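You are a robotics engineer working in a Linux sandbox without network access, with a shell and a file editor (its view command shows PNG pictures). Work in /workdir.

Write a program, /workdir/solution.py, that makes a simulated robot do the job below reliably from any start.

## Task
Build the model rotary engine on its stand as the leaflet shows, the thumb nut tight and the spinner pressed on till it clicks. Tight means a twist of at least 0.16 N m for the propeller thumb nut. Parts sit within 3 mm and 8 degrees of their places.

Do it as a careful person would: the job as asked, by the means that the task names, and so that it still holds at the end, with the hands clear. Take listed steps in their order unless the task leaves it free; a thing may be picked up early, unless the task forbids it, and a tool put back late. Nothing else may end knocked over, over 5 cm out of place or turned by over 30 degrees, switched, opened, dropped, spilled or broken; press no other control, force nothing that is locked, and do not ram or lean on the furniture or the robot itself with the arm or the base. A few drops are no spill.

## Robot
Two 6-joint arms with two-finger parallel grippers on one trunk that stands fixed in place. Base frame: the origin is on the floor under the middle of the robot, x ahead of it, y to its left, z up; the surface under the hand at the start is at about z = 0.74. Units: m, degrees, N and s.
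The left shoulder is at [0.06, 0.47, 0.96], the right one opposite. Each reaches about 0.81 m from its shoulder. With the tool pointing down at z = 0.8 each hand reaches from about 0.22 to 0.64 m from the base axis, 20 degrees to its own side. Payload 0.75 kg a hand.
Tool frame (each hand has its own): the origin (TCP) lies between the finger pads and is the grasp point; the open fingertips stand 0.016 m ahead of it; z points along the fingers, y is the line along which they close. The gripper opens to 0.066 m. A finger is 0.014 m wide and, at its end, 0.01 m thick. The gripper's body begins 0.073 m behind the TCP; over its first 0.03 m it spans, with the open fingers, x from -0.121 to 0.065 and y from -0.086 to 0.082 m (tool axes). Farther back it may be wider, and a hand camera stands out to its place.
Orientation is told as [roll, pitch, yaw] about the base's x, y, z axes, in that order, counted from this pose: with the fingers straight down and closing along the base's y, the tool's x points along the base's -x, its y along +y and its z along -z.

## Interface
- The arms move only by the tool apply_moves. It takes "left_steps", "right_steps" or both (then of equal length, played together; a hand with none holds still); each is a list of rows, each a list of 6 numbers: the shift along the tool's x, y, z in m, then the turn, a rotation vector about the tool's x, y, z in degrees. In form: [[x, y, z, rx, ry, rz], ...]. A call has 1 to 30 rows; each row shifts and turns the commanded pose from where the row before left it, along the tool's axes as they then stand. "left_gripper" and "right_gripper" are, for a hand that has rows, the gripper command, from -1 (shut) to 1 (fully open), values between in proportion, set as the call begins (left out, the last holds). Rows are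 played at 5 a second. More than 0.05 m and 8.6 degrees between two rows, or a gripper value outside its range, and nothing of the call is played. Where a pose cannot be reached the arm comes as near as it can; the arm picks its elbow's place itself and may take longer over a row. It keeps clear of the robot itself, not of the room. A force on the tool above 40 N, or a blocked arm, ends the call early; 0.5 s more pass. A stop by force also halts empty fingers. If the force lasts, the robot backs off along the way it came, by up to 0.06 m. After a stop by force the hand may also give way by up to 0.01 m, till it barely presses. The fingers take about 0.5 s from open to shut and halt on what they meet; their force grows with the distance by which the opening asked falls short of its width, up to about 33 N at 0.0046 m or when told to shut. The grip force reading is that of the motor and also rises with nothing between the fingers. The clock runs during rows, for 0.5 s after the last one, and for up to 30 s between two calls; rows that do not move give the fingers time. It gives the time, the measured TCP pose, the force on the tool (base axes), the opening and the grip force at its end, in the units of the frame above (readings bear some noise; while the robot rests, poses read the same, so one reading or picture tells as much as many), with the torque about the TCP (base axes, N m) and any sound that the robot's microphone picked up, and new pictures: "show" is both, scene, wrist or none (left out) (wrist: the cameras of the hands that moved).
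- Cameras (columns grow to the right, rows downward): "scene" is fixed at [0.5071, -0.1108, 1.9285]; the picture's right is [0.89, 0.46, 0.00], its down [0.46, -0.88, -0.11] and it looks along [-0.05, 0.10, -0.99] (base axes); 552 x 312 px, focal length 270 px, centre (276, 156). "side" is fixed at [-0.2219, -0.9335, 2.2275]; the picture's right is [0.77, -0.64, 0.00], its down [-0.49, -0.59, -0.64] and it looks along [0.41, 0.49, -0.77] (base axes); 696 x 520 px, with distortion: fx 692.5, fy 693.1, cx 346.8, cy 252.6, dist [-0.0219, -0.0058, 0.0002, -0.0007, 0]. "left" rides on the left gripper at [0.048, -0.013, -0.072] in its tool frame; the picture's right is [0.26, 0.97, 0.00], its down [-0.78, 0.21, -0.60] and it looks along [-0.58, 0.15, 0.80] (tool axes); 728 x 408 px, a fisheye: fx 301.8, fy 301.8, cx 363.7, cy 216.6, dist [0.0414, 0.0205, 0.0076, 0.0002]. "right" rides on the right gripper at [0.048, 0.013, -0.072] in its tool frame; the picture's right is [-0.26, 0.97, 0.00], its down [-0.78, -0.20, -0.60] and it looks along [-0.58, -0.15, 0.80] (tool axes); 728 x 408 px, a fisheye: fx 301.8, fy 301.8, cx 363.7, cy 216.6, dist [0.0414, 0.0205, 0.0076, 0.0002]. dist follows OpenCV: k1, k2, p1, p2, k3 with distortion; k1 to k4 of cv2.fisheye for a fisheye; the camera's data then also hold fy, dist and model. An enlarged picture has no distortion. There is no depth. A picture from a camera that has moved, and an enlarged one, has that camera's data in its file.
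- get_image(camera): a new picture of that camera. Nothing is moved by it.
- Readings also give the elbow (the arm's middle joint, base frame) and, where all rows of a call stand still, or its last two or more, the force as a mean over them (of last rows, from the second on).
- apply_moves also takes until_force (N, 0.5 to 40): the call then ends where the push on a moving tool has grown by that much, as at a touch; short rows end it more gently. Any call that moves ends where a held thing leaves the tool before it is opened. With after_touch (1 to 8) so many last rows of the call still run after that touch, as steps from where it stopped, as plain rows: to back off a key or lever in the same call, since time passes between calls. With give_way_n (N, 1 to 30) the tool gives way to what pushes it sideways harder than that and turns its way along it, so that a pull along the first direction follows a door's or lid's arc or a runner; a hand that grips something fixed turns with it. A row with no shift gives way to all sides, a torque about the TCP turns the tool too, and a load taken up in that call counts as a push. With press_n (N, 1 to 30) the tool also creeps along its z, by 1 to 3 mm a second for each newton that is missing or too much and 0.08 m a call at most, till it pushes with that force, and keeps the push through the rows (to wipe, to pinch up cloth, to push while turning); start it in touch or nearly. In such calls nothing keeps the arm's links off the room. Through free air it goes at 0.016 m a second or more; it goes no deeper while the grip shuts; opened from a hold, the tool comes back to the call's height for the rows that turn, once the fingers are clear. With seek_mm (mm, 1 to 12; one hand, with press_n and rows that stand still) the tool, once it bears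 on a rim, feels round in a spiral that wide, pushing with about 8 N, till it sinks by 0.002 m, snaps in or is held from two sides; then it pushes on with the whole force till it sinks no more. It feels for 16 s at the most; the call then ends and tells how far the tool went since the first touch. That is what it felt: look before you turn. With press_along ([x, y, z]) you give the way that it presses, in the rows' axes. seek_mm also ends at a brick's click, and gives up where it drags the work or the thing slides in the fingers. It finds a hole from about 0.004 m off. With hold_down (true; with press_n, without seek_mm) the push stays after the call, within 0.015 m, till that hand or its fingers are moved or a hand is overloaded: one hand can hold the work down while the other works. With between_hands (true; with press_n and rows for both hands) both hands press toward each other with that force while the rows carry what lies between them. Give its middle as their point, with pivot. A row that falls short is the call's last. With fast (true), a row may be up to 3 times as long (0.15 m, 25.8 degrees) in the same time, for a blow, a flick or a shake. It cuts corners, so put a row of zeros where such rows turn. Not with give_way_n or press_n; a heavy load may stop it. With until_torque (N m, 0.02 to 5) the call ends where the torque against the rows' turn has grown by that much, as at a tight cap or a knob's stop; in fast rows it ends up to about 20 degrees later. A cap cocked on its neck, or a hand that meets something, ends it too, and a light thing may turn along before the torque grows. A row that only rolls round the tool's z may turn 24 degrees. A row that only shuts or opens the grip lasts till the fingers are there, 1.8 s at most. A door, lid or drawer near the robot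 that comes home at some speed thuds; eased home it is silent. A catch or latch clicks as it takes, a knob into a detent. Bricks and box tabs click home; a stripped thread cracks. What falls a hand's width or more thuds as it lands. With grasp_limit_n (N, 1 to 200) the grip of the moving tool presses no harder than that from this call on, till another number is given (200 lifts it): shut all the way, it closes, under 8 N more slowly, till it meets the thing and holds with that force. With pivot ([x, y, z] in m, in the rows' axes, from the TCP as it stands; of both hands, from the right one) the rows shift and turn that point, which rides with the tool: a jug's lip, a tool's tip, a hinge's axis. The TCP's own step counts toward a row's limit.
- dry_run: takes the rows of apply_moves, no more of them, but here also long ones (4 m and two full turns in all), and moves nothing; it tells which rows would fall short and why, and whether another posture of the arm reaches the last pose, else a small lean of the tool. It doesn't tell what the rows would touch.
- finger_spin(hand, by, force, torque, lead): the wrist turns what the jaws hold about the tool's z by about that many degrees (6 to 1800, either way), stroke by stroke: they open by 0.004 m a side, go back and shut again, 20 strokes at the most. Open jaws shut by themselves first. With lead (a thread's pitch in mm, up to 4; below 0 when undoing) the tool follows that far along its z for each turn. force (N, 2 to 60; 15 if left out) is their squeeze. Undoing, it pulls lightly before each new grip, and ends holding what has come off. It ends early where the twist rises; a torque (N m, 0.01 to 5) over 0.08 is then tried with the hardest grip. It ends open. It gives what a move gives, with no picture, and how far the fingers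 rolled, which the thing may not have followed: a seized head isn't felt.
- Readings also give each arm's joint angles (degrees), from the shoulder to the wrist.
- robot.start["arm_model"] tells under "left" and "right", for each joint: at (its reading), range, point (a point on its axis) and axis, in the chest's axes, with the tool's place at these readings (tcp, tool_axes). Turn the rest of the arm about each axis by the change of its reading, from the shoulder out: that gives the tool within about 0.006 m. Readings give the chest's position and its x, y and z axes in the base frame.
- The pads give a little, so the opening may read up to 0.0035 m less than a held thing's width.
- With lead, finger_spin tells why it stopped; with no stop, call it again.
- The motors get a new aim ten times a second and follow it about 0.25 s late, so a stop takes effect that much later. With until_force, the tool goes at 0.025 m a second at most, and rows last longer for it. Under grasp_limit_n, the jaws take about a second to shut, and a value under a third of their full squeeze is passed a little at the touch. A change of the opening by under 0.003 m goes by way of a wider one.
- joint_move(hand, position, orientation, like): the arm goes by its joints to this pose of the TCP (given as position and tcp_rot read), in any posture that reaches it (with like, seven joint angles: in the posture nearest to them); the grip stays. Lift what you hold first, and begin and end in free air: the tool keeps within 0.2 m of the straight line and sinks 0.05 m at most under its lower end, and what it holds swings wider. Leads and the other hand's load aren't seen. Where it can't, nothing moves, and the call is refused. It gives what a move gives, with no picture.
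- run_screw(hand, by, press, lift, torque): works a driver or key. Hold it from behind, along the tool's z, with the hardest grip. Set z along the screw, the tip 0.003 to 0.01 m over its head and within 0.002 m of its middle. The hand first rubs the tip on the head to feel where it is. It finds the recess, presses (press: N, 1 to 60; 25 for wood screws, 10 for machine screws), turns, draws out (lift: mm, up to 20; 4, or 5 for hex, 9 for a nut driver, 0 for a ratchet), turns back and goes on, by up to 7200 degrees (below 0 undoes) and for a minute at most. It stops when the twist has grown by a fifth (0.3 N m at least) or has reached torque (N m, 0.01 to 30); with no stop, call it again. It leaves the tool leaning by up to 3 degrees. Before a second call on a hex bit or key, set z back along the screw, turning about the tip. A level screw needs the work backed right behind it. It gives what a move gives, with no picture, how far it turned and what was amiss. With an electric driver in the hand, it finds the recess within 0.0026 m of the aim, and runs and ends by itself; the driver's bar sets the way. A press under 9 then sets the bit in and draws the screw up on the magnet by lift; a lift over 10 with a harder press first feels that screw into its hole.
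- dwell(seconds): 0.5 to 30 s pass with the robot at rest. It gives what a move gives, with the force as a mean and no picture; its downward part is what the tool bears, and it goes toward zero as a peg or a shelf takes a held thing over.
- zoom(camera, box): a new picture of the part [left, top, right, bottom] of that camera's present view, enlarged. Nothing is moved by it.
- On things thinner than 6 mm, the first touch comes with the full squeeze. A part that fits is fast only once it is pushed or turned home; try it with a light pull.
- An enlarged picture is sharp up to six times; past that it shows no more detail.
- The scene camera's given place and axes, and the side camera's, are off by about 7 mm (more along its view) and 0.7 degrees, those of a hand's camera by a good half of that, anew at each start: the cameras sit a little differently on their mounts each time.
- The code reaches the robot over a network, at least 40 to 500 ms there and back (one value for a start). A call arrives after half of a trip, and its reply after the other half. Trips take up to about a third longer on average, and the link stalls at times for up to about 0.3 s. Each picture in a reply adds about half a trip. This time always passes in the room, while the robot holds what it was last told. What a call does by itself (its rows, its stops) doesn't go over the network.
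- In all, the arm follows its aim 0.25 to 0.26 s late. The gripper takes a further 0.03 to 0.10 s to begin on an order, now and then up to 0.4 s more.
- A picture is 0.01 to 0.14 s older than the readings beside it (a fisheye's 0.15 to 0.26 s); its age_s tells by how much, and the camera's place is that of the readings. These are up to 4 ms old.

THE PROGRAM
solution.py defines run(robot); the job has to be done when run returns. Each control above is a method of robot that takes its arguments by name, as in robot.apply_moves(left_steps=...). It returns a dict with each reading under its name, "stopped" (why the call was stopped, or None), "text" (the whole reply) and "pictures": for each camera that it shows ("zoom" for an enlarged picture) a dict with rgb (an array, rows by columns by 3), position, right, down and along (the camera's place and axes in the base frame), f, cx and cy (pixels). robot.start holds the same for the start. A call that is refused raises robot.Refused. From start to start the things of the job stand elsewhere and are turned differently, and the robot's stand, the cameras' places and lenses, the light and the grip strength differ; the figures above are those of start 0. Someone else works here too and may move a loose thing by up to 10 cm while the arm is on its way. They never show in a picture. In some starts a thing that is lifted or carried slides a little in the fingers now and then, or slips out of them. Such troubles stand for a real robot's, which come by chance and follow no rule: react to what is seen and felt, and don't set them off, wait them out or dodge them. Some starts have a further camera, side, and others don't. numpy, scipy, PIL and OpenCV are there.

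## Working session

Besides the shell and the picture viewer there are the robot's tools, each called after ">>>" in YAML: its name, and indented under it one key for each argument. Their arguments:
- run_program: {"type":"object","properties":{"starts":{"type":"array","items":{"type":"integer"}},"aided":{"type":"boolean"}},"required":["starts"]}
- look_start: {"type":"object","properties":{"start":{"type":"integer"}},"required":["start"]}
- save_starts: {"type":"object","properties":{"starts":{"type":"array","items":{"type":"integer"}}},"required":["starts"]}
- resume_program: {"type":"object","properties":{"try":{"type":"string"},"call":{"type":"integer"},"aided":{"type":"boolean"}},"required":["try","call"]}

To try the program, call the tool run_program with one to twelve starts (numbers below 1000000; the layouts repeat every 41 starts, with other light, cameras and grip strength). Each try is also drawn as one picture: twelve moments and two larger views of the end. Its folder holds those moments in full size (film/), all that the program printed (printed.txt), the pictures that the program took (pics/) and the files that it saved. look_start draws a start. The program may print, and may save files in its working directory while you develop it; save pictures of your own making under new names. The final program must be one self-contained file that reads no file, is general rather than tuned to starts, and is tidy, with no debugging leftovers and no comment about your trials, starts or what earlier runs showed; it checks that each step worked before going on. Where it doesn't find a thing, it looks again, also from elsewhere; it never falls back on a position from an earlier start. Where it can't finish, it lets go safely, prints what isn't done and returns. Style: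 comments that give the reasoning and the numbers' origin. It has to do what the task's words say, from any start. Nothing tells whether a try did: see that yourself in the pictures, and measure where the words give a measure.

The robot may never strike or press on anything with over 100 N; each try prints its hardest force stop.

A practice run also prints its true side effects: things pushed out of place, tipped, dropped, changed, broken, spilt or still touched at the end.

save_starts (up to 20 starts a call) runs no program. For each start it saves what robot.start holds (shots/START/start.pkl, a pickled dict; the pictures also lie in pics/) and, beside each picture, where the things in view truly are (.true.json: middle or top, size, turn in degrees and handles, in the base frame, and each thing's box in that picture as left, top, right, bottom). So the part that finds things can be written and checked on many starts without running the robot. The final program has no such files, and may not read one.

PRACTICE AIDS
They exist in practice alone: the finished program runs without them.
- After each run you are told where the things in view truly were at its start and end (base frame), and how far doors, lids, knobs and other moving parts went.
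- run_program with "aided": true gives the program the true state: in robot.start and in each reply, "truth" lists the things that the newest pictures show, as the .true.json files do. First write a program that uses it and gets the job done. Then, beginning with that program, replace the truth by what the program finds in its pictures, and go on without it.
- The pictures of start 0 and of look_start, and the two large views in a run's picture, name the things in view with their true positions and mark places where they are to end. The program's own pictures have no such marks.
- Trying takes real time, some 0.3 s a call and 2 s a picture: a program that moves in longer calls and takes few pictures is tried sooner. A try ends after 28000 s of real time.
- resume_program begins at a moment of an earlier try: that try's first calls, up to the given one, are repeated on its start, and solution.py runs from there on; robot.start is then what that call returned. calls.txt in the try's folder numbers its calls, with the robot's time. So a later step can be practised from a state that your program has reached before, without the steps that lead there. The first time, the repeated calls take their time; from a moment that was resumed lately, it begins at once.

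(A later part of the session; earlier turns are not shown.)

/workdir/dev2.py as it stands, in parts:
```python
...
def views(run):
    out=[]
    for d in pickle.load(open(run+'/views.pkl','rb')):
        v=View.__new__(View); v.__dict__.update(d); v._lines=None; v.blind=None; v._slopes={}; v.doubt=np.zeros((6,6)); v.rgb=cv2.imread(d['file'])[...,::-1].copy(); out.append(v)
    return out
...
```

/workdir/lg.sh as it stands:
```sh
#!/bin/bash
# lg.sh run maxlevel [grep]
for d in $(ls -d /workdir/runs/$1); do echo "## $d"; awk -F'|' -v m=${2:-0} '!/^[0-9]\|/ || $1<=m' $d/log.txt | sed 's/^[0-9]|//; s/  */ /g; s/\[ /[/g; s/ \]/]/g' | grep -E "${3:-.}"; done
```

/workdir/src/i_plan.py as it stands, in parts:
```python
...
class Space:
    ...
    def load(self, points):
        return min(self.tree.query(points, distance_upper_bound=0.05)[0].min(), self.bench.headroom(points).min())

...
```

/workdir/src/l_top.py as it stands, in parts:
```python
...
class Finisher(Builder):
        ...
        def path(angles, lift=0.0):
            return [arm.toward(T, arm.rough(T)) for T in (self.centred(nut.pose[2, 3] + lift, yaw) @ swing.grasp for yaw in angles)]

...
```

View /workdir/v/a.png

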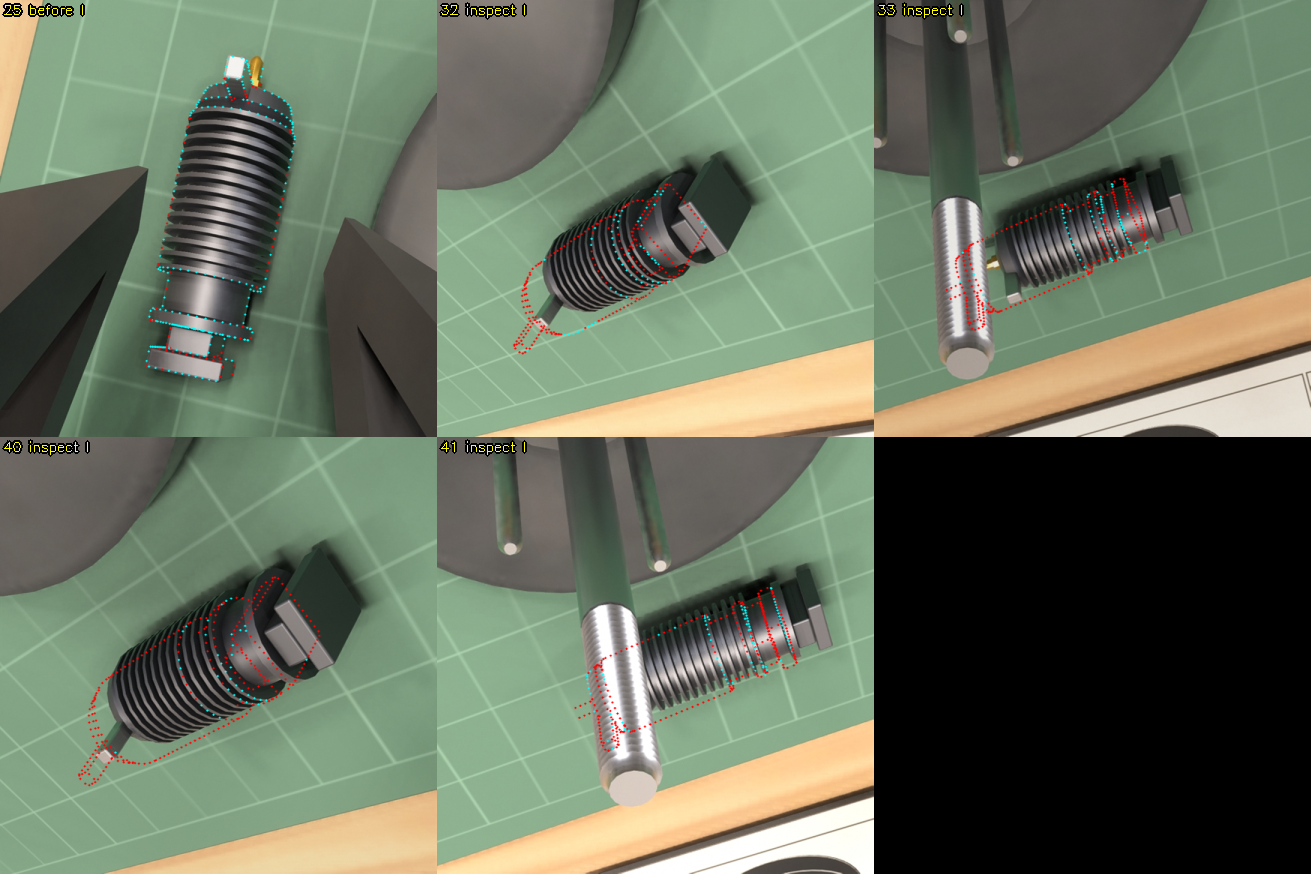

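```bash
cd /workdir && ./lg.sh '031*451' 2 . | awk -F'|' '$1>=98 && $1<=108' | cut -c1-220; cat src/c_arm.py
```

```text
98|197 bearings left True [-0.07 0.04 0.05 -0. -0. 0.01] [-0.17 0.13 0.22 0. 0.01 0.02]
98|197 pic 24 bearings
100|199 before [0.17 0.06 0.06 -0.05 0.01 -0.05] share 0.66
100|199 pic 25 before
102|201 sink [-3.66 -0.41 17.16 -0.26 -0.39 0.06] 
103|202 sink [-2.54 -0.85 8.89 -0.28 -0.42 -0.05] 
104|203 sink [-0.46 -0.36 3.62 -0.38 -0.56 -0.04] 
105|204 sink [1.27 -1.05 3.59 -0.54 -0.78 -0.01] 
106|205 sink [2.11 -1.96 3.74 -0.97 -1.07 -0.03] 
106|205 TROUBLE the fingers do not get down beside the cylinder
from b_grid import *

# ---------------------------------------------------------------- the arms

HAND_DOWN = np.diag([-1.0, 1.0, -1.0])      # the tool's axes at roll, pitch and yaw 0
JOINTS = [0, 1, 3, 4, 5, 6]                 # the third of the seven readings belongs to no joint
FULL_OPENING = 66 * MM
KINK = np.arctan2(0.06, 0.3)                # the elbow lies this much ahead of the upper arm's own line


class Trouble(Exception):
    """A step did not go as it should."""


class Arm:
    """One arm, with the errors of its readings learnt from what its camera sees.

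    Poses are in the mat's frame: z = 0 on the mat, x and y along its grid, the origin near the robot's.
    Joint angles q are always those of the readings.
    """

    # What is learnt, with its spread as the task's words give it: six joint offsets, the place and
    # lean of the arm's foot, the camera's seat on the hand, and the sag of shoulder, elbow and wrist.
    SPREAD = np.r_[[2.5 * DEG] * 6, [15 * MM] * 2, 6 * MM, [1 * DEG] * 3, [4 * MM] * 3, [0.5 * DEG] * 3, [0.3 * DEG] * 3]
    # Each joint's stiffness in N m per radian, from the force readings against the joint's lag.
    STIFFNESS = np.array([100, 90, 200, 40, 100, 10.0])

    def __init__(self, robot, side, mat, sounds):
        self.robot, self.side, self.mat, self.sounds = robot, side, mat, sounds
        start = robot.start
        model, chest = start['arm_model'][side], pose(start['chest position'], np.transpose(start['chest axes']))
        self.at = np.radians(model['at'])[JOINTS]
        # Within its range, elbow and wrist are kept from going straight, where they follow badly.
        self.low = np.maximum(np.radians(model['range'])[JOINTS, 0], np.radians([-180, -180, 28, -115, 7, -180]))
        self.high = np.minimum(np.radians(model['range'])[JOINTS, 1], np.radians([180, 180, 165, 115, 112, 180]))
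        self.points = apply(chest, np.array(model['point'])[JOINTS])
        self.axes = unit(np.array(model['axis'])[JOINTS]) @ chest[:3, :3].T
        self.home = self.read_pose(start)
        self.lens = start['pictures'][side]
        self.seat = inv(self.home) @ camera_pose(self.lens)
        self.shoulder = apply(inv(mat), self.points[1])
        self.errors = np.zeros(len(self.SPREAD))
        self.sightings, self.calibrated = [], False
        self.q = self.at.copy()
        self.aim = self.at.copy()
        self.slack = np.zeros(6)            # how far the middle of each joint's play lies off the expected
        self.command = self.home.copy()
        self.opening, self.squeeze = start[side + '_opening'], 0.0
        self.stopped, self.twist = None, 0.0

    # ---- kinematics

    def read_pose(self, reply):
        axes = Rotation.from_euler('xyz', reply[self.side + '_tcp_rot'], degrees=True).as_matrix()
        return pose(reply[self.side + '_position'], axes @ HAND_DOWN)

    def chain(self, q):
        """The tool's pose by the robot's own model, and each joint's axis and a point on it."""
        R, t = np.eye(3), np.zeros(3)
        axes, points = np.empty((6, 3)), np.empty((6, 3))
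        for j in range(6):
            axes[j], points[j] = R @ self.axes[j], R @ self.points[j] + t
            R = R @ turn(self.axes[j] * (q[j] - self.at[j]))
            t = points[j] - R @ self.points[j]
        return pose(t, R) @ self.home, axes, points

    def foot(self, errors):
        return inv(self.mat) @ pose(self.points[1] + errors[6:9], turn(errors[9:12])) @ pose(-self.points[1])

    def true_chain(self, q, errors=None):
        """The same, in the mat's frame and with the errors learnt."""
        e = self.errors if errors is None else errors
        lean = np.array([q[1] + KINK, q[1] + q[2], q[1] + q[2] + q[4]])      # of upper arm, forearm and hand
        load = np.cumsum((np.sin(lean) * [1.0, 0.7, 0.2])[::-1])[::-1]
        T, axes, points = self.chain(q + e[:6] + np.array([0, e[18] * load[0], e[19] * load[1], 0, e[20] * load[2], 0]))
        foot = self.foot(e)
        return foot @ T, axes @ foot[:3, :3].T, apply(foot, points)

    def camera_seat(self, errors=None):
        e = self.errors if errors is None else errors
        return nudged(self.seat, e[12:18])

    def camera(self, q=None):
        return self.true_chain(self.q if q is None else q)[0] @ self.camera_seat()

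    def tool(self, q=None):
        return self.true_chain(self.q if q is None else q)[0]

    @staticmethod
    def jacobian(T, axes, points):
        return np.c_[np.cross(axes, T[:3, 3] - points), axes].T

    def _solve(self, chain, T, q):
        for _ in range(25):
            here, axes, points = chain(q)
            miss = gap(here, T)
            if np.abs(miss).max() < 2e-6:
                return q
            J = self.jacobian(here, axes, points)
            step = np.linalg.solve(J.T @ J + 1e-7 * np.eye(6), J.T @ miss)
            q = q + step * min(1, 0.4 / np.abs(step).max())
        return None

    def rough(self, poses):
        """Joint angles for many tool poses at once, elbow up and wrist unflipped, from the arm's triangle.

        A pose beyond reach gives a straight elbow, which the limits rule out.
        """
        poses = inv(self.foot(self.errors)) @ poses
        upper, fore, hand = self.points[2] - self.points[1], self.points[4] - self.points[2], self.home[:3, 3] - self.points[4]
        y, z = poses[..., :3, 1], poses[..., :3, 2]
        to_wrist = poses[..., :3, 3] - norm(hand) * z - self.points[1]
        reach, a, b = norm(to_wrist), norm(upper), norm(fore)
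        elbow = np.arccos(np.clip((reach ** 2 - a ** 2 - b ** 2) / (2 * a * b), -1, 1))
        lean = np.arccos(to_wrist[..., 2] / reach) - np.arctan2(b * np.sin(elbow), a + b * np.cos(elbow))
        azimuth = np.arctan2(to_wrist[..., 1], to_wrist[..., 0])
        forearm = radial(azimuth) * np.sin(lean + elbow)[..., None] + Z * np.cos(lean + elbow)[..., None]
        level, hinge = radial(azimuth + np.pi / 2), unit(np.cross(forearm, z))

        def angle(u, v, axis):
            return np.arctan2(np.sum(np.cross(u, v) * axis, -1), np.sum(u * v, -1))

        return np.stack([azimuth * self.axes[0, 2], lean - KINK, elbow + KINK,
                         angle(level, hinge, forearm) * np.sign(self.axes[3] @ fore), angle(forearm, z, hinge),
                         angle(hinge, y, z) * np.sign(self.axes[5] @ hand)], -1) - self.errors[:6]

    def solve(self, T, spare=3 * DEG):
        """The joint angles for a tool pose; None where there are none."""
        q = self.rough(T)
        q = self._solve(self.true_chain, T, q) if self.within_limits(q, spare - 4 * DEG) else None
        return q if q is not None and self.within_limits(q, spare) else None

    def within_limits(self, q, spare=3 * DEG):
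        return np.all((q > self.low + spare) & (q < self.high - spare), -1)

    def toward(self, T, q):
        """Joint angles near q for a pose on the way: its place counts, its orientation may give."""
        first, W = q, np.diag([1, 1, 1, 0.01, 0.01, 0.01])
        for _ in range(5):
            here, axes, points = self.true_chain(q)
            J = self.jacobian(here, axes, points)
            step = np.linalg.solve(J.T @ W @ J + 1e-4 * np.eye(6), J.T @ W @ gap(here, T) + 1e-4 * (first - q))
            q = np.clip(q + step * min(1, 0.4 / max(np.abs(step).max(), 1e-9)), self.low, self.high)
        return q

    def strain(self, poses):
        """How awkward each pose is: 0 for an easy one, infinite out of reach."""
        q = self.rough(poses)
        _, _, elbow, roll, pitch, spin = np.moveaxis(q, -1, 0) / DEG
        over = np.maximum([(55 - elbow) / 15, (elbow - 135) / 15, (28 - pitch) / 12, (pitch - 95) / 10, (abs(spin) - 140) / 25], 0)
        return np.where(self.within_limits(q, 5 * DEG), (over ** 2).sum(0) + 0.5 * (roll / 90) ** 2, np.inf)

    # ---- learning the errors

    def sight(self, view):
        """Notes where the mat's grid shows the camera to be, up to whole squares. Says whether it did."""
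        C = fit_grid(view, view.pose, 0.03 if self.calibrated else 0.2)
        if C is None or self.calibrated and norm(gap(view.pose, C)[:3]) > 6 * MM:
            return False
        H = grid_terms(view, C, 0.5)[0] / 0.3 ** 2 + np.diag(np.r_[[1.0] * 3, [0.01] * 3])
        floor = np.diag(np.r_[[0.2 * MM] * 3, [0.04 * DEG] * 3] ** 2)       # what the model leaves unexplained
        self.sightings = self.sightings[:8] + self.sightings[8:][-24:] + [(view.q, C, np.linalg.inv(H) + floor)]
        if self.calibrated:
            self.refit()
            view.pose = self.camera(view.q)
        return True

    def calibrate(self, phase=None):
        """Settles on which square each sighting lies, and returns where the grid lies against the robot's axes.

        The lines' directions and spacing alone fix the errors to a few millimetres, which tells the squares.
        """
        self.refit(False)
        misses = np.array([gap(self.camera(q), C)[:2] for q, C, _ in self.sightings])
        own = np.angle(np.exp(2j * np.pi * misses / GRID).sum(0)) / (2 * np.pi) * GRID
        own = own if phase is None else phase + wrap(own - phase, GRID)
        self.sightings = [(q, shifted(C, np.r_[own + wrap(miss - own, GRID) - miss, 0]), covariance)
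                          for (q, C, covariance), miss in zip(self.sightings, misses)]
        self.refit()
        self.refit()
        self.calibrated = True
        return own

    def shift_frame(self, by):
        """Takes all sightings to lie some whole squares farther along the grid."""
        self.sightings = [(q, shifted(C, by), covariance) for q, C, covariance in self.sightings]
        self.errors[6:9] += by
        self.refit()

    def refit(self, squares_known=True):
        for _ in range(2 if squares_known else 4):
            H, g = np.diag(self.SPREAD ** -2), self.errors / self.SPREAD ** 2
            for q, C, covariance in self.sightings:
                miss, J = self._sighting_terms(q, C)
                W = np.linalg.inv(covariance + (0 if squares_known else np.diag([1.0, 1.0, 0, 0, 0, 0])))
                if self.calibrated:
                    W = W / (1 + miss @ W @ miss / 50)
                H, g = H + J.T @ W @ J, g + J.T @ W @ miss
            self.errors = self.errors - np.linalg.solve(H, g)

    def _sighting_terms(self, q, C):
        T, axes, points = self.true_chain(q)
        here = T @ self.camera_seat()
        joints = self.jacobian(here, axes, points)
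        lean = np.array([q[1] + KINK, q[1] + q[2], q[1] + q[2] + q[4]])
        load = np.cumsum((np.sin(lean) * [1.0, 0.7, 0.2])[::-1])[::-1]
        foot = self.jacobian(here, np.eye(3), points[1])
        J = np.c_[joints, np.eye(6)[:, :3], foot, np.kron(np.eye(2), T[:3, :3]), joints[:, [1, 2, 4]] * load]
        return gap(C, here), J

    # ---- moving

    def _heard(self, reply):
        """Joint angles and pose are each rounded; together they tell the angles more finely."""
        rough = q = np.radians(reply[self.side + '_joint angles'])[JOINTS]
        read, W = self.read_pose(reply), np.diag(np.r_[[0.06 * MM] * 3, [0.04 * DEG] * 3] ** -2)
        for _ in range(2):
            T, axes, points = self.chain(q)
            J, firm = self.jacobian(T, axes, points), (0.04 * DEG) ** -2
            q = q + np.linalg.solve(J.T @ W @ J + firm * np.eye(6), J.T @ W @ gap(T, read) + firm * (rough - q))
        self.q = q
        self.opening, self.squeeze = reply[self.side + '_opening'], reply[self.side + '_gripper_force']
        self.stopped, self.twist = reply['stopped'], reply[self.side + '_torque'][2]
        self.sounds += re.findall(r'\w+', ' '.join(re.findall(r'^heard:(.*)', reply['text'], re.MULTILINE)))
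        if self.stopped:        # a stop leaves the commanded pose at the measured one
            self.aim, self.command = q.copy(), read

    def jump(self, q):
        """Goes by the joints to these angles. As the pose is told outright, the commanded pose is then known."""
        T = self.chain(q)[0]
        angles = Rotation.from_matrix(T[:3, :3] @ HAND_DOWN).as_euler('xyz', degrees=True)
        self.aim, self.command = q.copy(), T
        self._heard(self.robot.joint_move(hand=self.side, position=T[:3, 3].tolist(), orientation=angles.tolist(),
                                          like=np.insert(q / DEG, 2, 0).tolist()))

    def play_of(self, q):
        """The middle and the half width of the band of aim less angle in which friction holds each joint still.

        The arm's weight bears on the shoulder's band in proportion to the reach.
        """
        reach = 0.3 * (np.sin(q[1] + KINK) + np.sin(q[1] + q[2])) + 0.1 * np.sin(q[1] + q[2] + q[4])
        middle = np.array([0, -0.45 - 1.85 * reach, -0.3, 0, 0, 0]) * DEG
        return middle + self.slack, np.array([0.15, 0.75 + 0.75 * reach, 0.33, 0.1, 0.2, 0.15]) * DEG

    def send(self, poses, opening=None, still=0, **options):
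        """Sends the commanded pose through a list of poses. Rows are rounded as the robot rounds them."""
        rows = []
        for T in poses:
            step = inv(self.command) @ T
            shift, roll = np.round(step[:3, 3], 4), np.round(turn_of(step) / DEG, 2)
            rows.append([*shift.tolist(), *roll.tolist()])
            self.command = self.command @ pose(shift, turn(roll * DEG))
        rows += [[0.0] * 6] * max(still, not rows)
        if opening is not None:
            options[self.side + '_gripper'] = float(np.clip(2 * opening / FULL_OPENING - 1, -1, 1))
        for first in range(0, len(rows), 30):
            self._heard(self.robot.apply_moves(**{self.side + '_steps': rows[first:first + 30]}, **options))
            if self.stopped:
                break

    def play(self, aims, **options):
        """Sends the arm through a list of joint aims, in rows within the allowed size."""
        poses = [self.command]
        for aim in aims:
            count = 1
            while True:
                more = [self.chain(self.aim + (aim - self.aim) * (i + 1) / count)[0] for i in range(count)]
                steps = np.array([gap(a, b) for a, b in zip(poses[-1:] + more, more)])
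                size = max(norm(steps[:, :3]).max() / 0.049, norm(steps[:, 3:]).max() / (8.5 * DEG))
                if size <= 1:
                    break
                count = int(np.ceil(count * size))
            poses += more
            self.aim = aim.copy()
        self.send(poses[1:], **options)

    def _note_play(self, way):
        """A joint that has just turned one way rests at that edge of its band; any other lies inside it."""
        middle, half = self.play_of(self.q)
        lag = self.aim - self.q - middle
        self.slack = np.clip(self.slack + np.where(way != 0, lag - way * half, lag - np.clip(lag, -half, half)),
                             -0.8 * DEG, 0.8 * DEG)

    def straining(self, force):
        """How far the joints' aims must lead for the tool to push with a force."""
        return self.jacobian(*self.true_chain(self.q))[:3].T @ force / self.STIFFNESS

    def give(self, force):
        """How far a free tool moves when told to push with a force."""
        return self.jacobian(*self.true_chain(self.q))[:3] @ self.straining(force)

    def follow(self, path, learn=False, push=np.zeros(3), **options):
        """Moves through joint angles, each joint led by its play in the direction that it turns."""
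        aims, last, start = [], self.q, self.q
        lead = self.aim - self.q
        for q in path:
            middle, half = self.play_of(q)
            way = np.clip((q - last) / (0.06 * DEG), -1, 1)
            lead = middle + way * half + (1 - np.abs(way)) * np.clip(lead - middle, -half, half)
            aims.append(q + lead + self.straining(push))
            last = q
        self.play(aims, **options)
        if learn and not self.stopped:
            self._note_play(np.where((np.abs(way) == 1) & ((self.q - start) * way > 0.1 * DEG), way, 0))

    def creep(self, by, weights=(1, 1, 0.3), learn=True, **options):
        """Shifts the tool a little without a turn of the commanded pose, which would land about 1 mm astray.

        The shift to command is the one whose effect, through the joints' play, comes nearest.
        """
        to_aims = np.linalg.inv(self.jacobian(*self.chain(self.aim)))[:, :3]
        J, (middle, half), start = self.jacobian(*self.true_chain(self.q))[:3], self.play_of(self.q), self.q
        lattice = np.stack(np.meshgrid(*[np.arange(-7, 8)] * 3), -1).reshape(-1, 3)
        best = np.array(by, float)
        for pitch in (1.2 * MM, 0.3 * MM, 0.1 * MM):
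            shifts = best + lattice * pitch
            lag = self.aim + shifts @ to_aims.T - start - middle
            effect = (lag - np.clip(lag, -half, half)) @ J.T
            best = shifts[np.argmin(norm((effect - by) * weights) ** 2 + 0.001 * norm(shifts - by) ** 2)]
        self.aim = self._solve(self.chain, shifted(self.command, best), self.aim)
        self.send([shifted(self.command, best)], **options)
        if learn and not self.stopped:
            self._note_play(np.where(np.abs(self.q - start) > 0.08 * DEG, np.sign(self.q - start), 0))

    def settle(self, T, within=1 * MM, height=1.5 * MM, lean=1 * DEG, tries=8):
        """Brings the tool to a pose nearby, by its readings. Says whether it got there."""
        for _ in range(tries):
            miss = gap(self.tool(), T)
            if norm(miss[:2]) < within and abs(miss[2]) < height and norm(miss[3:]) < lean:
                return True
            if norm(miss[3:]) > lean or miss[2] > height or norm(miss[:3]) > 6 * MM:
                q = self.solve(T, 0)
                if q is None:
                    return False
                self.follow([q], learn=True, still=1)
            else:
                self.creep(np.r_[miss[:2], min(miss[2], 0)], still=1)
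            if self.stopped:
                return False
        return False

    def sink(self, T, step=8 * MM, within=0.7 * MM, way=Z):
        """Lowers the tool onto a pose, from a direction, in short steps steered by the readings. Returns the height left.

        Each step asks only for itself, and what the tool has not followed may add up to about 10 N at most.
        """
        stalls, owed = 0, 0.0
        while stalls < 2 and owed < self.give(10 * Z)[2]:
            miss = gap(self.tool(), T)[:3]
            if miss[2] > -within:
                break
            down, height = min(max(-0.8 * miss[2], 1 * MM), step), self.tool()[2, 3]
            aside = miss + way / way[2] * max(-miss[2] - down, 0)
            self.creep(np.r_[aside[:2] * (not stalls), -down - 2 * MM * stalls], learn=not stalls)
            owed += down + 2 * MM * stalls - (height - self.tool()[2, 3])
            stalls = stalls + 1 if height - self.tool()[2, 3] < 0.25 * down or self.stopped else 0
            log('   sink', gap(T, self.tool()) / U, self.stopped or '', level=2)  #dev
        return self.tool()[2, 3] - T[2, 3]

    def stir(self, T, radius, first):
        """Lowers the tool onto a pose while it goes to and fro in a star round it, beginning in a direction."""
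        start = self.tool()[2, 3] - T[2, 3]
        for i in range(8):
            miss = gap(self.tool(), shifted(T, radius * radial(first + i * 225 * DEG) + Z * start * (7 - i) / 8))[:3]
            self.creep(np.r_[miss[:2], np.clip(miss[2], -1.5 * MM, 0)], learn=False)
            log('   stir', gap(T, self.tool()) / U, self.stopped or '', level=2)  #dev
            if self.stopped:
                return

    def line(self, T, step=0.04, start=None):
        """Joint angles along the straight way to a tool pose; None if that pose is out of reach."""
        start = self.q if start is None else start
        goal, here = self.solve(T, 0), self.tool(start)
        if goal is None:
            return None
        count = int(max(1, np.ceil(norm(T[:3, 3] - here[:3, 3]) / step), np.ceil(np.abs(goal - start).max() / (8 * DEG))))
        path = []
        for i in range(1, count):
            q = start + (goal - start) * i / count
            path.append(self.toward(pose(here[:3, 3] + (T[:3, 3] - here[:3, 3]) * i / count, self.tool(q)[:3, :3]), q))
        return path + [goal]

    # ---- looking

    def rest(self):
        """Waits till the arm has all but stopped, and reads where."""
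        for _ in range(6):
            before = self.tool()
            self.send([])
            if norm(gap(before, self.tool())[:3]) < 0.5 * MM:
                return

    def zoom(self, box):
        """An enlarged picture, taken at rest, since a picture is older than the readings."""
        self.rest()
        view = View(self.robot.zoom(camera=self.side, box=[int(round(b)) for b in box])['pictures']['zoom'])
        view.q, view.side, view.opening = self.q.copy(), self.side, self.opening
        self.place(view)
        return view

    def zoom_on(self, points, margin=6):
        """An enlarged picture of some points in the mat's frame."""
        pixels = to_pixels(self.lens, apply(inv(self.camera()), points))
        size = np.array(self.lens['rgb'].shape[1::-1])
        low = np.clip(pixels.min(0) - margin, 0, size - 40)
        return self.zoom([*low, *np.clip(pixels.max(0) + margin, low + 40, size)])

    def place(self, view):
        """Works out anew where a picture of this arm's was taken, with all that has been learnt since."""
        view.pose, view.tool = self.camera(view.q), self.tool(view.q)

    def looking(self, target, distance, swing=0.0, lean=0.0, aside=0.0):
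        """The most upright tool pose in reach that shows a point in the open space just ahead of the fingers.

        The line of sight leans away from the shoulder by lean at least, and sideways by aside; swing turns
        the hand about it.
        """
        eye = self.seat[:3, 3]
        ray = unit([0, 0, 0.085] - eye)
        upright = turn(unit(np.cross(HAND_DOWN @ ray, -Z)) * np.arccos(ray[2])) @ HAND_DOWN
        outward = turn(Z * np.arctan2(*(target - self.shoulder)[1::-1]))
        for angle in np.arange(lean, 75 * DEG, 5 * DEG):
            R = outward @ turn(-Y * angle) @ turn(X * aside) @ turn(Z * swing) @ upright
            T = pose(target - R @ (eye + ray * distance), R)
            if self.strain(T) < 2.5:
                return T
        return None
```

```bash
cd /workdir && ./lg.sh '030*412' 0 checkpoint | cut -c1-120; cat src/d_shape.py | head -150; sed -n 1,200p src/a_geom.py | grep -n "class View" -A70
```

```text
## /workdir/runs/030_start412
42|71 == checkpoint survey 42 cpu 62 rss 427
116|184 == checkpoint mounting_ring 116 cpu 78 rss 427
199|302 == checkpoint intake_pipe_ring 199 cpu 111 rss 427
277|388 == checkpoint crankcase 277 cpu 123 rss 427
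1572|2333 == checkpoint cylinder_1 1572 cpu 767 rss 427
2112|3071 == checkpoint cylinder_2 2112 cpu 1023 rss 427
2381|3505 == checkpoint cylinder_3 2381 cpu 1175 rss 427
2546|3715 == checkpoint cylinder_4 2546 cpu 1234 rss 427
2704|3903 == checkpoint cylinder_5 2704 cpu 1272 rss 427
2906|4155 == checkpoint cylinder_6 2906 cpu 1325 rss 427
2976|4247 == checkpoint cylinder_7 2976 cpu 1349 rss 427
3091|4375 == checkpoint cylinder_8 3091 cpu 1377 rss 427
3170|4478 == checkpoint cylinder_9 3170 cpu 1399 rss 427
3309|4682 == checkpoint crankcase_cover 3309 cpu 1449 rss 427
3386|4786 == checkpoint push_rod_ring 3386 cpu 1473 rss 427
3459|4878 == checkpoint propeller_boss 3459 cpu 1490 rss 427
3527|4974 == checkpoint propeller 3527 cpu 1516 rss 427
3597|5068 == checkpoint washer 3597 cpu 1534 rss 427
3940|5567 == checkpoint thumb_nut 3940 cpu 1579 rss 427
4004|5650 == checkpoint spinner 4004 cpu 1595 rss 427
from c_arm import *

# ---------------------------------------------------------------- edge models, and fitting them to pictures


def square_to(axis):
    """Two unit vectors square to an axis and to each other."""
    u = unit(np.cross(axis, Y if abs(axis[1]) < 0.9 else X))
    return u, np.cross(axis, u)


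class Shape:
    """A thing as the camera sees it: its sharp edges, its round flanks, and convex solids that hide what is behind.

    The methods that build it take millimetres.
    """

    def __init__(self):
        self.points, self.tangents, self.weights = np.zeros((0, 3)), np.zeros((0, 3)), np.zeros(0)
        self.flanks = []        # both ends, both radii, weight
        self.solids = []        # planes (outward normal, offset), middle, radius, corners

    def _edge(self, points, tangents, weight):
        self.points = np.r_[self.points, points * MM]
        self.tangents = np.r_[self.tangents, unit(tangents)]
        self.weights = np.r_[self.weights, np.full(len(points), weight)]

    def circle(self, centre, radius, axis=Z, weight=1.0, count=None):
        count = count or int(np.clip(4 * radius, 16, 120))
        u, v = square_to(axis)
        a = (np.arange(count)[:, None] + 0.5) * 2 * np.pi / count
        self._edge(centre + radius * (u * np.cos(a) + v * np.sin(a)), v * np.cos(a) - u * np.sin(a), weight)

    def lines(self, corners, closed=False, weight=1.0, spacing=1.2):
        corners = np.asarray(corners, float)
        for a, b in zip(corners, np.roll(corners, -1, 0) if closed else corners[1:]):
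            count = max(1, int(norm(b - a) / spacing))
            self._edge(a + np.outer((np.arange(count) + 0.5) / count, b - a), np.tile(b - a, (count, 1)), weight)

    def solid(self, corners):
        corners = np.asarray(corners, float) * MM
        planes = np.unique(np.round(ConvexHull(corners).equations, 6), axis=0)
        middle = (corners.min(0) + corners.max(0)) / 2
        self.solids.append((planes, middle, norm(corners - middle).max(), corners))

    def round(self, a, b, radius, radius_b=None, rims=(1.0, 1.0), flank=1.0, solid=True):
        """A cylinder or cone from a to b; rims and flank are the weights of its edges."""
        a, b = np.asarray(a, float), np.asarray(b, float)
        radii, axis = (radius, radius if radius_b is None else radius_b), unit(b - a)
        for end, r, weight in zip((a, b), radii, rims):
            if weight:
                self.circle(end, r, axis, weight)
        if flank:
            self.flanks.append((a * MM, b * MM, radii[0] * MM, radii[1] * MM, flank))
        if solid:
            u, v = square_to(axis)
            angles = np.linspace(0, 2 * np.pi, 8 if radius < 5 else 16 if radius < 15 else 32, endpoint=False)[:, None]
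            ring = u * np.cos(angles) + v * np.sin(angles)
            self.solid(np.r_[a + radii[0] * ring, b + radii[1] * ring])

    def block(self, low, high, weight=1.0):
        corners = np.array([[x, y, z] for x in (low[0], high[0]) for y in (low[1], high[1]) for z in (low[2], high[2])])
        for i in range(8):
            for bit in (1, 2, 4):
                if weight and not i & bit:
                    self.lines(corners[[i, i | bit]], weight=weight)
        self.solid(corners)

    def add(self, other, T=np.eye(4), edges=True):
        """Takes in another shape at a pose; without its edges it only hides things."""
        R = T[:3, :3]
        if edges:
            self.points = np.r_[self.points, apply(T, other.points)]
            self.tangents = np.r_[self.tangents, other.tangents @ R.T]
            self.weights = np.r_[self.weights, other.weights]
            self.flanks += [(apply(T, a), apply(T, b), *rest) for a, b, *rest in other.flanks]
        for planes, middle, radius, corners in other.solids:
            normals = planes[:, :3] @ R.T
            self.solids.append((np.c_[normals, planes[:, 3] - normals @ T[:3, 3]], apply(T, middle), radius,
                                apply(T, corners)))
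        return self

    def cloud(self, spacing=2.5 * MM):
        """Points spread over the solids' outer faces."""
        points = []
        for *_, corners in self.solids:
            for a, b, c in corners[ConvexHull(corners).simplices]:
                n = int(max(norm(a - b), norm(b - c), norm(c - a)) / spacing) + 1
                i, j = np.triu_indices(n + 1)
                points.append(a + np.outer(i / n, b - a) + np.outer(1 - j / n, c - a))
        points = np.concatenate(points)
        points = points[np.argsort(-norm(points - points.mean(0)))]      # of near neighbours, keep the outermost
        points = points[np.unique(np.floor(points / spacing), axis=0, return_index=True)[1]]
        return points[self.distances(points) > -1 * MM]

    def distances(self, points, beyond=0.03):
        """How far each point lies outside the solids, at the least; below zero inside."""
        distance = np.full(len(points), beyond)
        for planes, middle, radius, _ in self.solids:
            offset = points - middle
            near = np.nonzero(np.einsum('ij,ij->i', offset, offset) < (radius + beyond) ** 2)[0]
            if len(near):
                distance[near] = np.minimum(distance[near], (planes[:, :3] @ points[near].T + planes[:, 3:]).max(0))
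        return distance

    def outline(self, eye):
        """Points, tangents and weights of all edges, with the flanks as they are seen from a point."""
        points, tangents, weights = [self.points], [self.tangents], [self.weights]
        for a, b, ra, rb, weight in self.flanks:
            length = norm(b - a)
            axis = (b - a) / length
            height = (eye - a) @ axis
            out = eye - a - height * axis
            cosine = (ra + (rb - ra) * height / length) / max(norm(out), 1e-6)
            if abs(cosine) < 0.95:
                count = int(np.clip(length / (1.5 * MM), 2, 24))
                for sign in (1, -1):
                    n = cosine * unit(out) + sign * np.sqrt(1 - cosine ** 2) * np.cross(axis, unit(out))
                    run = b + rb * n - a - ra * n
                    points.append(a + ra * n + np.outer((np.arange(count) + 0.5) / count, run))
                    tangents.append(np.tile(unit(run), (count, 1)))
                    weights.append(np.full(count, weight))
        return np.concatenate(points), np.concatenate(tangents), np.concatenate(weights)

    def hides(self, points, eye, grown=-0.12 * MM):
        """Which points are hidden from the eye by the solids, each grown by a margin."""
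        hidden = np.zeros(len(points), bool)
        to_eye = eye - points
        way = unit(to_eye)
        for planes, middle, radius, _ in self.solids:
            near = np.nonzero(~hidden & (norm(np.cross(middle - points, way)) < radius + grown))[0]
            if len(near):
                start = points[near] @ planes[:, :3].T + planes[:, 3] - grown
                rate = to_eye[near] @ planes[:, :3].T
                cut = -start / np.where(np.abs(rate) < 1e-12, 1e-12, rate)
                enters, leaves = np.where(rate < 0, cut, 0).max(1), np.where(rate >= 0, cut, 1).min(1)
                hidden[near] = np.maximum(enters, 0) < np.minimum(leaves, 1)
        return hidden


def seen_edges(view, shape, T, cover=None):
    """The edges of a shape at pose T in the camera's frame that the picture can show.

    cover is a shape in the camera's frame that may hide some of them.
    """
    eye = inv(T)[:3, 3]
    points, tangents, weights = shape.outline(eye)
    keep = np.nonzero(view.inside(view.project(apply(T, points)), 3) & (apply(T, points)[:, 2] > 0.02)
                      & (norm(np.cross(tangents, unit(points - eye))) > 0.2))[0]
    keep = keep[~shape.hides(points[keep], eye)]
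```

```bash
cd /workdir && sed -n 150,260p src/d_shape.py; cat src/a_geom.py; cat dev2.py | head -40
```

```text
    keep = keep[~shape.hides(points[keep], eye)]
    if cover is not None:
        keep = keep[~cover.hides(apply(T, points[keep]), np.zeros(3), 0.0)]
    return points[keep], tangents[keep], weights[keep]


def edge_pixels(view, T, points, tangents):
    """The edge points in the picture, and the unit normals of the edges there."""
    p = apply(T, points)
    pixels = view.project(p)
    along = unit(view.project(p + 1e-4 * tangents @ T[:3, :3].T) - pixels)
    return pixels, along[:, ::-1] * [-1, 1]


def edges_near(view, pixels, normals, reach):
    """For each point, the offsets and strengths (0 to 1) of up to three edges within reach along its normal."""
    level = int(np.clip(np.log2(reach / 6), 0, 3))
    scale, steps = 2 ** level, int(np.ceil(reach / 2 ** level)) + 1
    grid = ((pixels + 0.5) / scale - 0.5)[:, None] + normals[:, None] * np.arange(-steps, steps + 1)[:, None]
    gx, gy, light = (cv2.remap(g, grid.astype(np.float32), None, cv2.INTER_LINEAR) for g in view.slopes(level))
    nx, ny = normals.T[:, :, None, None]
    across, along = norm(gx * nx + gy * ny), norm(gy * nx - gx * ny)
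    left, middle, right = across[:, :-2], across[:, 1:-1], across[:, 2:]
    peak = (middle > left) & (middle >= right) & (along[:, 1:-1] < 0.6 * middle)
    strength = np.where(peak, middle ** 2 / (middle ** 2 + (EDGE_SLOPE * light[:, 1:-1]) ** 2 + 1e-9), 0)
    offset = np.arange(1 - steps, steps) + 0.5 * (left - right) / np.minimum(left - 2 * middle + right, -1e-9)
    best = np.argsort(-strength, 1)[:, :3]
    return np.take_along_axis(offset, best, 1) * scale, np.take_along_axis(strength, best, 1)


EDGE_SLOPE = 0.03       # change of log brightness per pixel at which an edge counts half


def edge_terms(view, T, edges, found, width):
    """Normal equations that pull a shape at T (camera frame) onto the edges found, and the weight that fits."""
    points, _, weights = edges
    pixels, normals, offsets, strengths = found
    p = apply(T, points)
    misses = np.sum((view.project(p) - pixels) * normals, 1)[:, None] - offsets
    votes = strengths / (1 + (misses / width) ** 2) ** 2
    best = np.argmax(votes, 1)[:, None]
    miss, vote = np.take_along_axis(misses, best, 1)[:, 0], np.take_along_axis(votes, best, 1)[:, 0] * weights
    slope = np.c_[normals, -np.sum(normals * p[:, :2], 1) / p[:, 2]] * (view.f / p[:, 2:])
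    J = np.c_[slope, np.cross(p - T[:3, 3], slope)]
    # Neighbouring points share their errors, so each counts as no better than a pixel.
    w = vote / max(width, 1.0) ** 2
    return (J.T * w) @ J, (J.T * w) @ miss, vote


def fit_shape(view, shape, T, spread, reach=3 * MM, cover=None, prior=None):
    """Refines the pose T of a shape in the camera's frame.

    spread is the 6 x 6 covariance of the prior (T unless given), reach how far off T may be.
    Returns the pose, the information that the picture gave, and the share of the edges that was found.
    """
    prior, firm = T if prior is None else prior, np.linalg.inv(spread)
    pixel = norm(T[:3, 3]) / view.f
    least = max(4.0, 0.6 * MM / pixel)
    reach = max(reach / pixel, least)
    while True:
        edges = seen_edges(view, shape, T, cover)
        if len(edges[0]) < 12:
            return T, np.zeros((6, 6)), 0.0
        pixels, normals = edge_pixels(view, T, *edges[:2])
        found = (pixels, normals, *edges_near(view, pixels, normals, reach))
        for width in np.array([0.6, 0.45, 0.3, 0.25]) * reach:
            H, g, vote = edge_terms(view, T, edges, found, width)
            T = nudged(T, -np.linalg.solve(H + firm, g + firm @ gap(prior, T)))
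        if reach <= least:
            return T, H, edge_terms(view, T, edges, found, least / 2)[2].sum() / edges[2].sum()
        reach = max(reach * 0.5, least)


def shares_shifted(view, shape, T, shifts, cover=None):
    """For each of many small shifts of a shape, the share of its edges that lie right on one in the picture."""
    points, tangents, weights = seen_edges(view, shape, T, cover)
    if len(points) < 12:
        return np.zeros(len(shifts))
    thin = slice(None, None, len(points) // 400 + 1)
    nx, ny = edge_pixels(view, T, points[thin], tangents[thin])[1].T[..., None]
    points = apply(T, points[thin])
    level = int(np.clip(np.log2(0.35 * MM * view.f / norm(points.mean(0))), 0, 3))
    grid = (view.project(points + shifts[:, None]) + 0.5) / 2 ** level - 0.5
    gx, gy, light = (cv2.remap(g, grid.astype(np.float32), None, cv2.INTER_LINEAR) for g in view.slopes(level))
    across, along = np.sum((gx * nx + gy * ny) ** 2, -1), np.sum((gy * nx - gx * ny) ** 2, -1)
    return across / (across + 3 * along + (EDGE_SLOPE * light) ** 2 + 1e-9) @ weights[thin] / weights[thin].sum()


def share_seen(view, shape, T, width=1 * MM, cover=None):
    """The share of a shape's edges that the picture shows within about this width, without any fitting."""
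    edges = seen_edges(view, shape, T, cover)
    if len(edges[0]) < 12:
        return 0.0
    pixels, normals = edge_pixels(view, T, *edges[:2])
    width = max(width * view.f / norm(T[:3, 3]), 2.0)
    offsets, strengths = edges_near(view, pixels, normals, 2 * width)
    return (strengths / (1 + (offsets / width) ** 2) ** 2).max(1) @ edges[2] / edges[2].sum()


def spread_of(shift, lean, axes=np.eye(3)):
    """A pose covariance from spreads along and about three axes (the columns)."""
    B = np.kron(np.eye(2), axes)
    return B @ np.diag(np.r_[np.broadcast_to(shift, 3), np.broadcast_to(lean, 3)] ** 2) @ B.T
import collections
import copy
import functools
import itertools
import re

import cv2
import numpy as np
from scipy.spatial import ConvexHull, cKDTree
from scipy.spatial.transform import Rotation

MM = 0.001
DEG = np.pi / 180
X, Y, Z = np.eye(3)
HOOKS = {}  #dev
def log(*a, **k): HOOKS.get('log', print)(*a, **k)  #dev
def show(*a, **k): HOOKS.get('show', lambda *a, **k: 0)(*a, **k)  #dev
U = np.r_[[MM] * 3, [DEG] * 3]  #dev


# ---------------------------------------------------------------- poses and cameras

def pose(position=(0, 0, 0), axes=None):
    """A 4 x 4 matrix from a position and a 3 x 3 matrix whose columns are the axes."""
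    T = np.eye(4)
    T[:3, 3] = position
    if axes is not None:
        T[:3, :3] = axes
    return T


def turn(vector):
    """The 3 x 3 matrix of a rotation vector."""
    return cv2.Rodrigues(np.asarray(vector, float).reshape(3))[0]


def turn_of(R):
    """The rotation vector of a pose or a 3 x 3 matrix."""
    return Rotation.from_matrix(R[:3, :3]).as_rotvec()


def spun(vector):
    """The pose that only turns."""
    return pose(axes=turn(vector))


def inv(T):
    return pose(-T[:3, :3].T @ T[:3, 3], T[:3, :3].T)


def apply(T, points):
    return np.asarray(points) @ T[:3, :3].T + T[:3, 3]


def shifted(T, by):
    """The pose moved along the outer frame's axes."""
    return pose(T[:3, 3] + by, T[:3, :3])


def gap(A, B):
    """What takes pose A to pose B: the shift and the rotation vector, in the outer frame."""
    return np.r_[B[:3, 3] - A[:3, 3], turn_of(B[:3, :3] @ A[:3, :3].T)]


def nudged(T, by):
    """The pose moved by a gap."""
    return pose(T[:3, 3] + by[:3], turn(by[3:]) @ T[:3, :3])


def norm(v):
    return np.linalg.norm(v, axis=-1)


def unit(v):
    v = np.asarray(v, float)
    return v / np.maximum(norm(v), 1e-12)[..., None]


def wrap(angle, period=2 * np.pi):
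    return (angle + period / 2) % period - period / 2


def heading(T):
    """The direction of a pose's x axis, seen from above."""
    return np.arctan2(T[1, 0], T[0, 0])


def radial(angle):
    return np.stack([np.cos(angle), np.sin(angle), np.zeros_like(angle)], -1)


def camera_pose(picture):
    """The pose that a picture's data give; its axes are the picture's right, down and along."""
    u, _, vt = np.linalg.svd(np.column_stack([picture[k] for k in ('right', 'down', 'along')]))
    return pose(picture['position'], u @ vt)


def to_pixels(picture, points):
    """Where points in a camera's frame lie in its whole picture, with the lens's distortion."""
    p = np.asarray(points, float).reshape(-1, 3)
    r = np.maximum(np.hypot(p[:, 0], p[:, 1]), 1e-9)
    if picture.get('model') == 'fisheye':
        t = np.arctan2(r, p[:, 2])
        k = picture['dist']
        scale = t * (1 + k[0] * t ** 2 + k[1] * t ** 4 + k[2] * t ** 6 + k[3] * t ** 8) / r
    else:
        scale = 1 / np.maximum(p[:, 2], 1e-3)
        if picture.get('model') == 'radial':
            s = np.minimum(r * scale, 1.5) ** 2
            scale = scale * (1 + picture['dist'][0] * s + picture['dist'][1] * s ** 2)
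    return p[:, :2] * scale[:, None] * picture['f'] + [picture['cx'], picture['cy']]
import sys,os,pickle; sys.path.insert(0,'/workdir/src')
from d_shape import *
np.set_printoptions(precision=2,suppress=True,linewidth=200)
def down(p,yaw=0,pitch=0,roll=0): return pose(p,turn(Z*yaw*DEG)@turn(-Y*pitch*DEG)@turn(X*roll*DEG)@HAND_DOWN)
LOG=[]
def keep(v,tag,**k):
    f='im%03d.jpg'%len(LOG); cv2.imwrite(f,v.rgb[...,::-1],[1,98,cv2.IMWRITE_JPEG_SAMPLING_FACTOR,cv2.IMWRITE_JPEG_SAMPLING_FACTOR_444])
    d={a:b for a,b in v.__dict__.items() if a!='rgb' and not a.startswith('_')}; d.update(k,tag=tag,file=os.path.abspath(f)); LOG.append(d); pickle.dump(LOG,open('views.pkl','wb'))
def views(run):
    out=[]
    for d in pickle.load(open(run+'/views.pkl','rb')):
        v=View.__new__(View); v.__dict__.update(d); v._lines=None; v.blind=None; v._slopes={}; v.doubt=np.zeros((6,6)); v.rgb=cv2.imread(d['file'])[...,::-1].copy(); out.append(v)
    return out
def ball(p,r): return np.array(p)+r*np.r_[np.eye(3),-np.eye(3)]
def go(a,T,**k):
    path=a.line(T)
    if path is None: P('unreachable',T[:3,3]); return None
    a.follow(path,**k)
    if a.stopped: P('STOP',a.stopped)
    return True
def travel(a,T,z=0.22,**k):
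    H=a.tool()
    if H[2,3]<z-0.02: go(a,shifted(H,Z*(z-H[2,3])))
    if T[2,3]<z-0.02: go(a,shifted(T,Z*(z-T[2,3])))
    return go(a,T,**k)
_out=[]
def P(*a):
    if not _out: _out.append(open('log.txt','w'))
    print(*a,file=_out[0],flush=True)
U=np.r_[[MM]*3,[DEG]*3]

import json
def view_png(f):
    p=json.load(open(f[:-4]+'.json')); p['rgb']=cv2.imread(f)[...,::-1].copy(); return View(p)
def ortho(v,C,T,ur,vr,res=0.1):
    """resample plane z=0 of pose T (world) over ranges in mm, with ruler"""
    u=np.arange(ur[0],ur[1],res); w=np.arange(vr[1],vr[0],-res); G=np.stack(np.meshgrid(u,w),-1)
    P=np.concatenate([G*MM,np.zeros(G.shape[:2]+(1,))],-1); px=v.project(apply(inv(C)@T,P)).astype(np.float32)
    o=cv2.remap(v.rgb,px,None,cv2.INTER_CUBIC)[...,::-1].copy(); st=5 if ur[1]-ur[0]<90 else 10
    for a in range(int(np.ceil(ur[0]/st)*st),int(ur[1]),st):
```

```bash
cd /workdir && sed -n 1,75p src/b_grid.py; python3 - <<'E'
import resource,sys
sys.path.insert(0,'src')
import numpy,cv2,scipy.spatial
print(resource.getrusage(0).ru_maxrss//1024)
from l_top import *
print(resource.getrusage(0).ru_maxrss//1024)
import pickle
L=pickle.load(open('runs/031_start451/views.pkl','rb')); print(cv2.imread(L[0]['file']).shape, cv2.getNumThreads())
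E
```

```text
from a_geom import *

# ---------------------------------------------------------------- enlarged pictures, and the mat's grid

GRID = 20 * MM          # pitch of the lines printed on the cutting mat


class View:
    """An enlarged picture: a pinhole camera without distortion."""

    def __init__(self, picture):
        self.rgb = picture['rgb']
        self.f, self.centre = picture['f'], np.array([picture['cx'], picture['cy']]) - 0.5
        self.size = np.array(self.rgb.shape[1::-1])
        self.read = camera_pose(picture)
        self.doubt = np.zeros((6, 6))       # how unsure its place is, where that matters
        self.blind = None                   # pixels that are not to be looked at
        self._lines, self._slopes = None, {}

    def project(self, points):
        return points[..., :2] / np.maximum(points[..., 2:], 1e-3) * self.f + self.centre

    def rays(self, pixels):
        pixels = np.asarray(pixels, float)
        return np.concatenate([(pixels - self.centre) / self.f, np.ones_like(pixels[..., :1])], -1)

    def inside(self, pixels, margin=0):
        within = np.all((pixels >= margin) & (pixels <= self.size - 1 - margin), -1)
        if self.blind is not None:
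            column, row = np.moveaxis(np.clip(pixels, 0, self.size - 1).astype(int), -1, 0)
            within &= ~self.blind[row, column]
        return within

    def without(self, shape, T):
        """A copy that is blind to a shape and to a millimetre round it, so that its edges can't pass for another's."""
        T, mask = inv(self.pose) @ T, np.zeros(self.rgb.shape[:2], np.uint8)
        for *_, corners in shape.solids:
            pixels = np.clip(self.project(apply(T, corners)), -9000, 9000).astype(np.int32)
            cv2.fillConvexPoly(mask, cv2.convexHull(pixels), 1)
        other = copy.copy(self)
        other.blind = cv2.distanceTransform(1 - mask, cv2.DIST_L2, 3) < 2 + 0.8 * MM * self.f / norm(T[:3, 3])
        other._slopes = {}
        return other

    def slopes(self, level):
        """Each colour's slope along columns and rows, and the brightness, in the picture halved so many times."""
        if level not in self._slopes:
            small = cv2.resize(self.rgb.astype(np.float32), None, fx=0.5 ** level, fy=0.5 ** level,
                               interpolation=cv2.INTER_AREA)
            small = cv2.GaussianBlur(small, (0, 0), 0.7 if level else 1.0)
            self._slopes[level] = [cv2.Sobel(small, -1, i, 1 - i, scale=1 / 8) for i in (1, 0)] + [small.mean(2) + 40]
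            if self.blind is not None:
                for slope in self._slopes[level][:2]:
                    slope[cv2.resize(self.blind.astype(np.uint8), small.shape[1::-1], interpolation=cv2.INTER_NEAREST) > 0] = 0
        return self._slopes[level]

    def grid_lines(self, distance):
        """Points on the mat's pale lines, each as its ray and the normal of the plane through the line."""
        if self._lines is None:
            # Work at a scale where a line (under 1 mm wide) is about two pixels wide.
            shrink = min(1.0, 2400 * distance / self.f)
            small = cv2.resize(self.rgb, None, fx=shrink, fy=shrink, interpolation=cv2.INTER_AREA)
            light = np.log(cv2.GaussianBlur(small.astype(np.float32).mean(2), (0, 0), 1.3) + 8)
            gx, gy = (cv2.Sobel(light, -1, i, 1 - i, scale=1 / 8) for i in (1, 0))
            xx, xy, yy = (cv2.Sobel(light, -1, i, 2 - i, scale=1 / 4) for i in (2, 1, 0))
            bend = (xx + yy) / 2 - np.hypot((xx - yy) / 2, xy)
            across = np.arctan2(2 * xy, xx - yy) / 2 + np.pi / 2
            nx, ny = np.cos(across), np.sin(across)
            offset = -(gx * nx + gy * ny) / np.minimum(bend, -1e-6)
            mat = cv2.erode(is_mat(cv2.blur(small, (3, 3))).astype(np.uint8), np.ones((7, 7), np.uint8)) > 0
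            ridge = mat & (bend < -0.004) & (np.abs(offset) < 0.55) & (np.abs(xx + yy - bend) < -0.3 * bend)
            _, label, stats, _ = cv2.connectedComponentsWithStats(ridge.astype(np.uint8))
            v, u = np.nonzero(ridge & (stats[label, cv2.CC_STAT_AREA] >= 7))
            keep = slice(None, None, max(1, len(u) // 2500))
            v, u = v[keep], u[keep]
76
87
(728, 728, 3) 2
```

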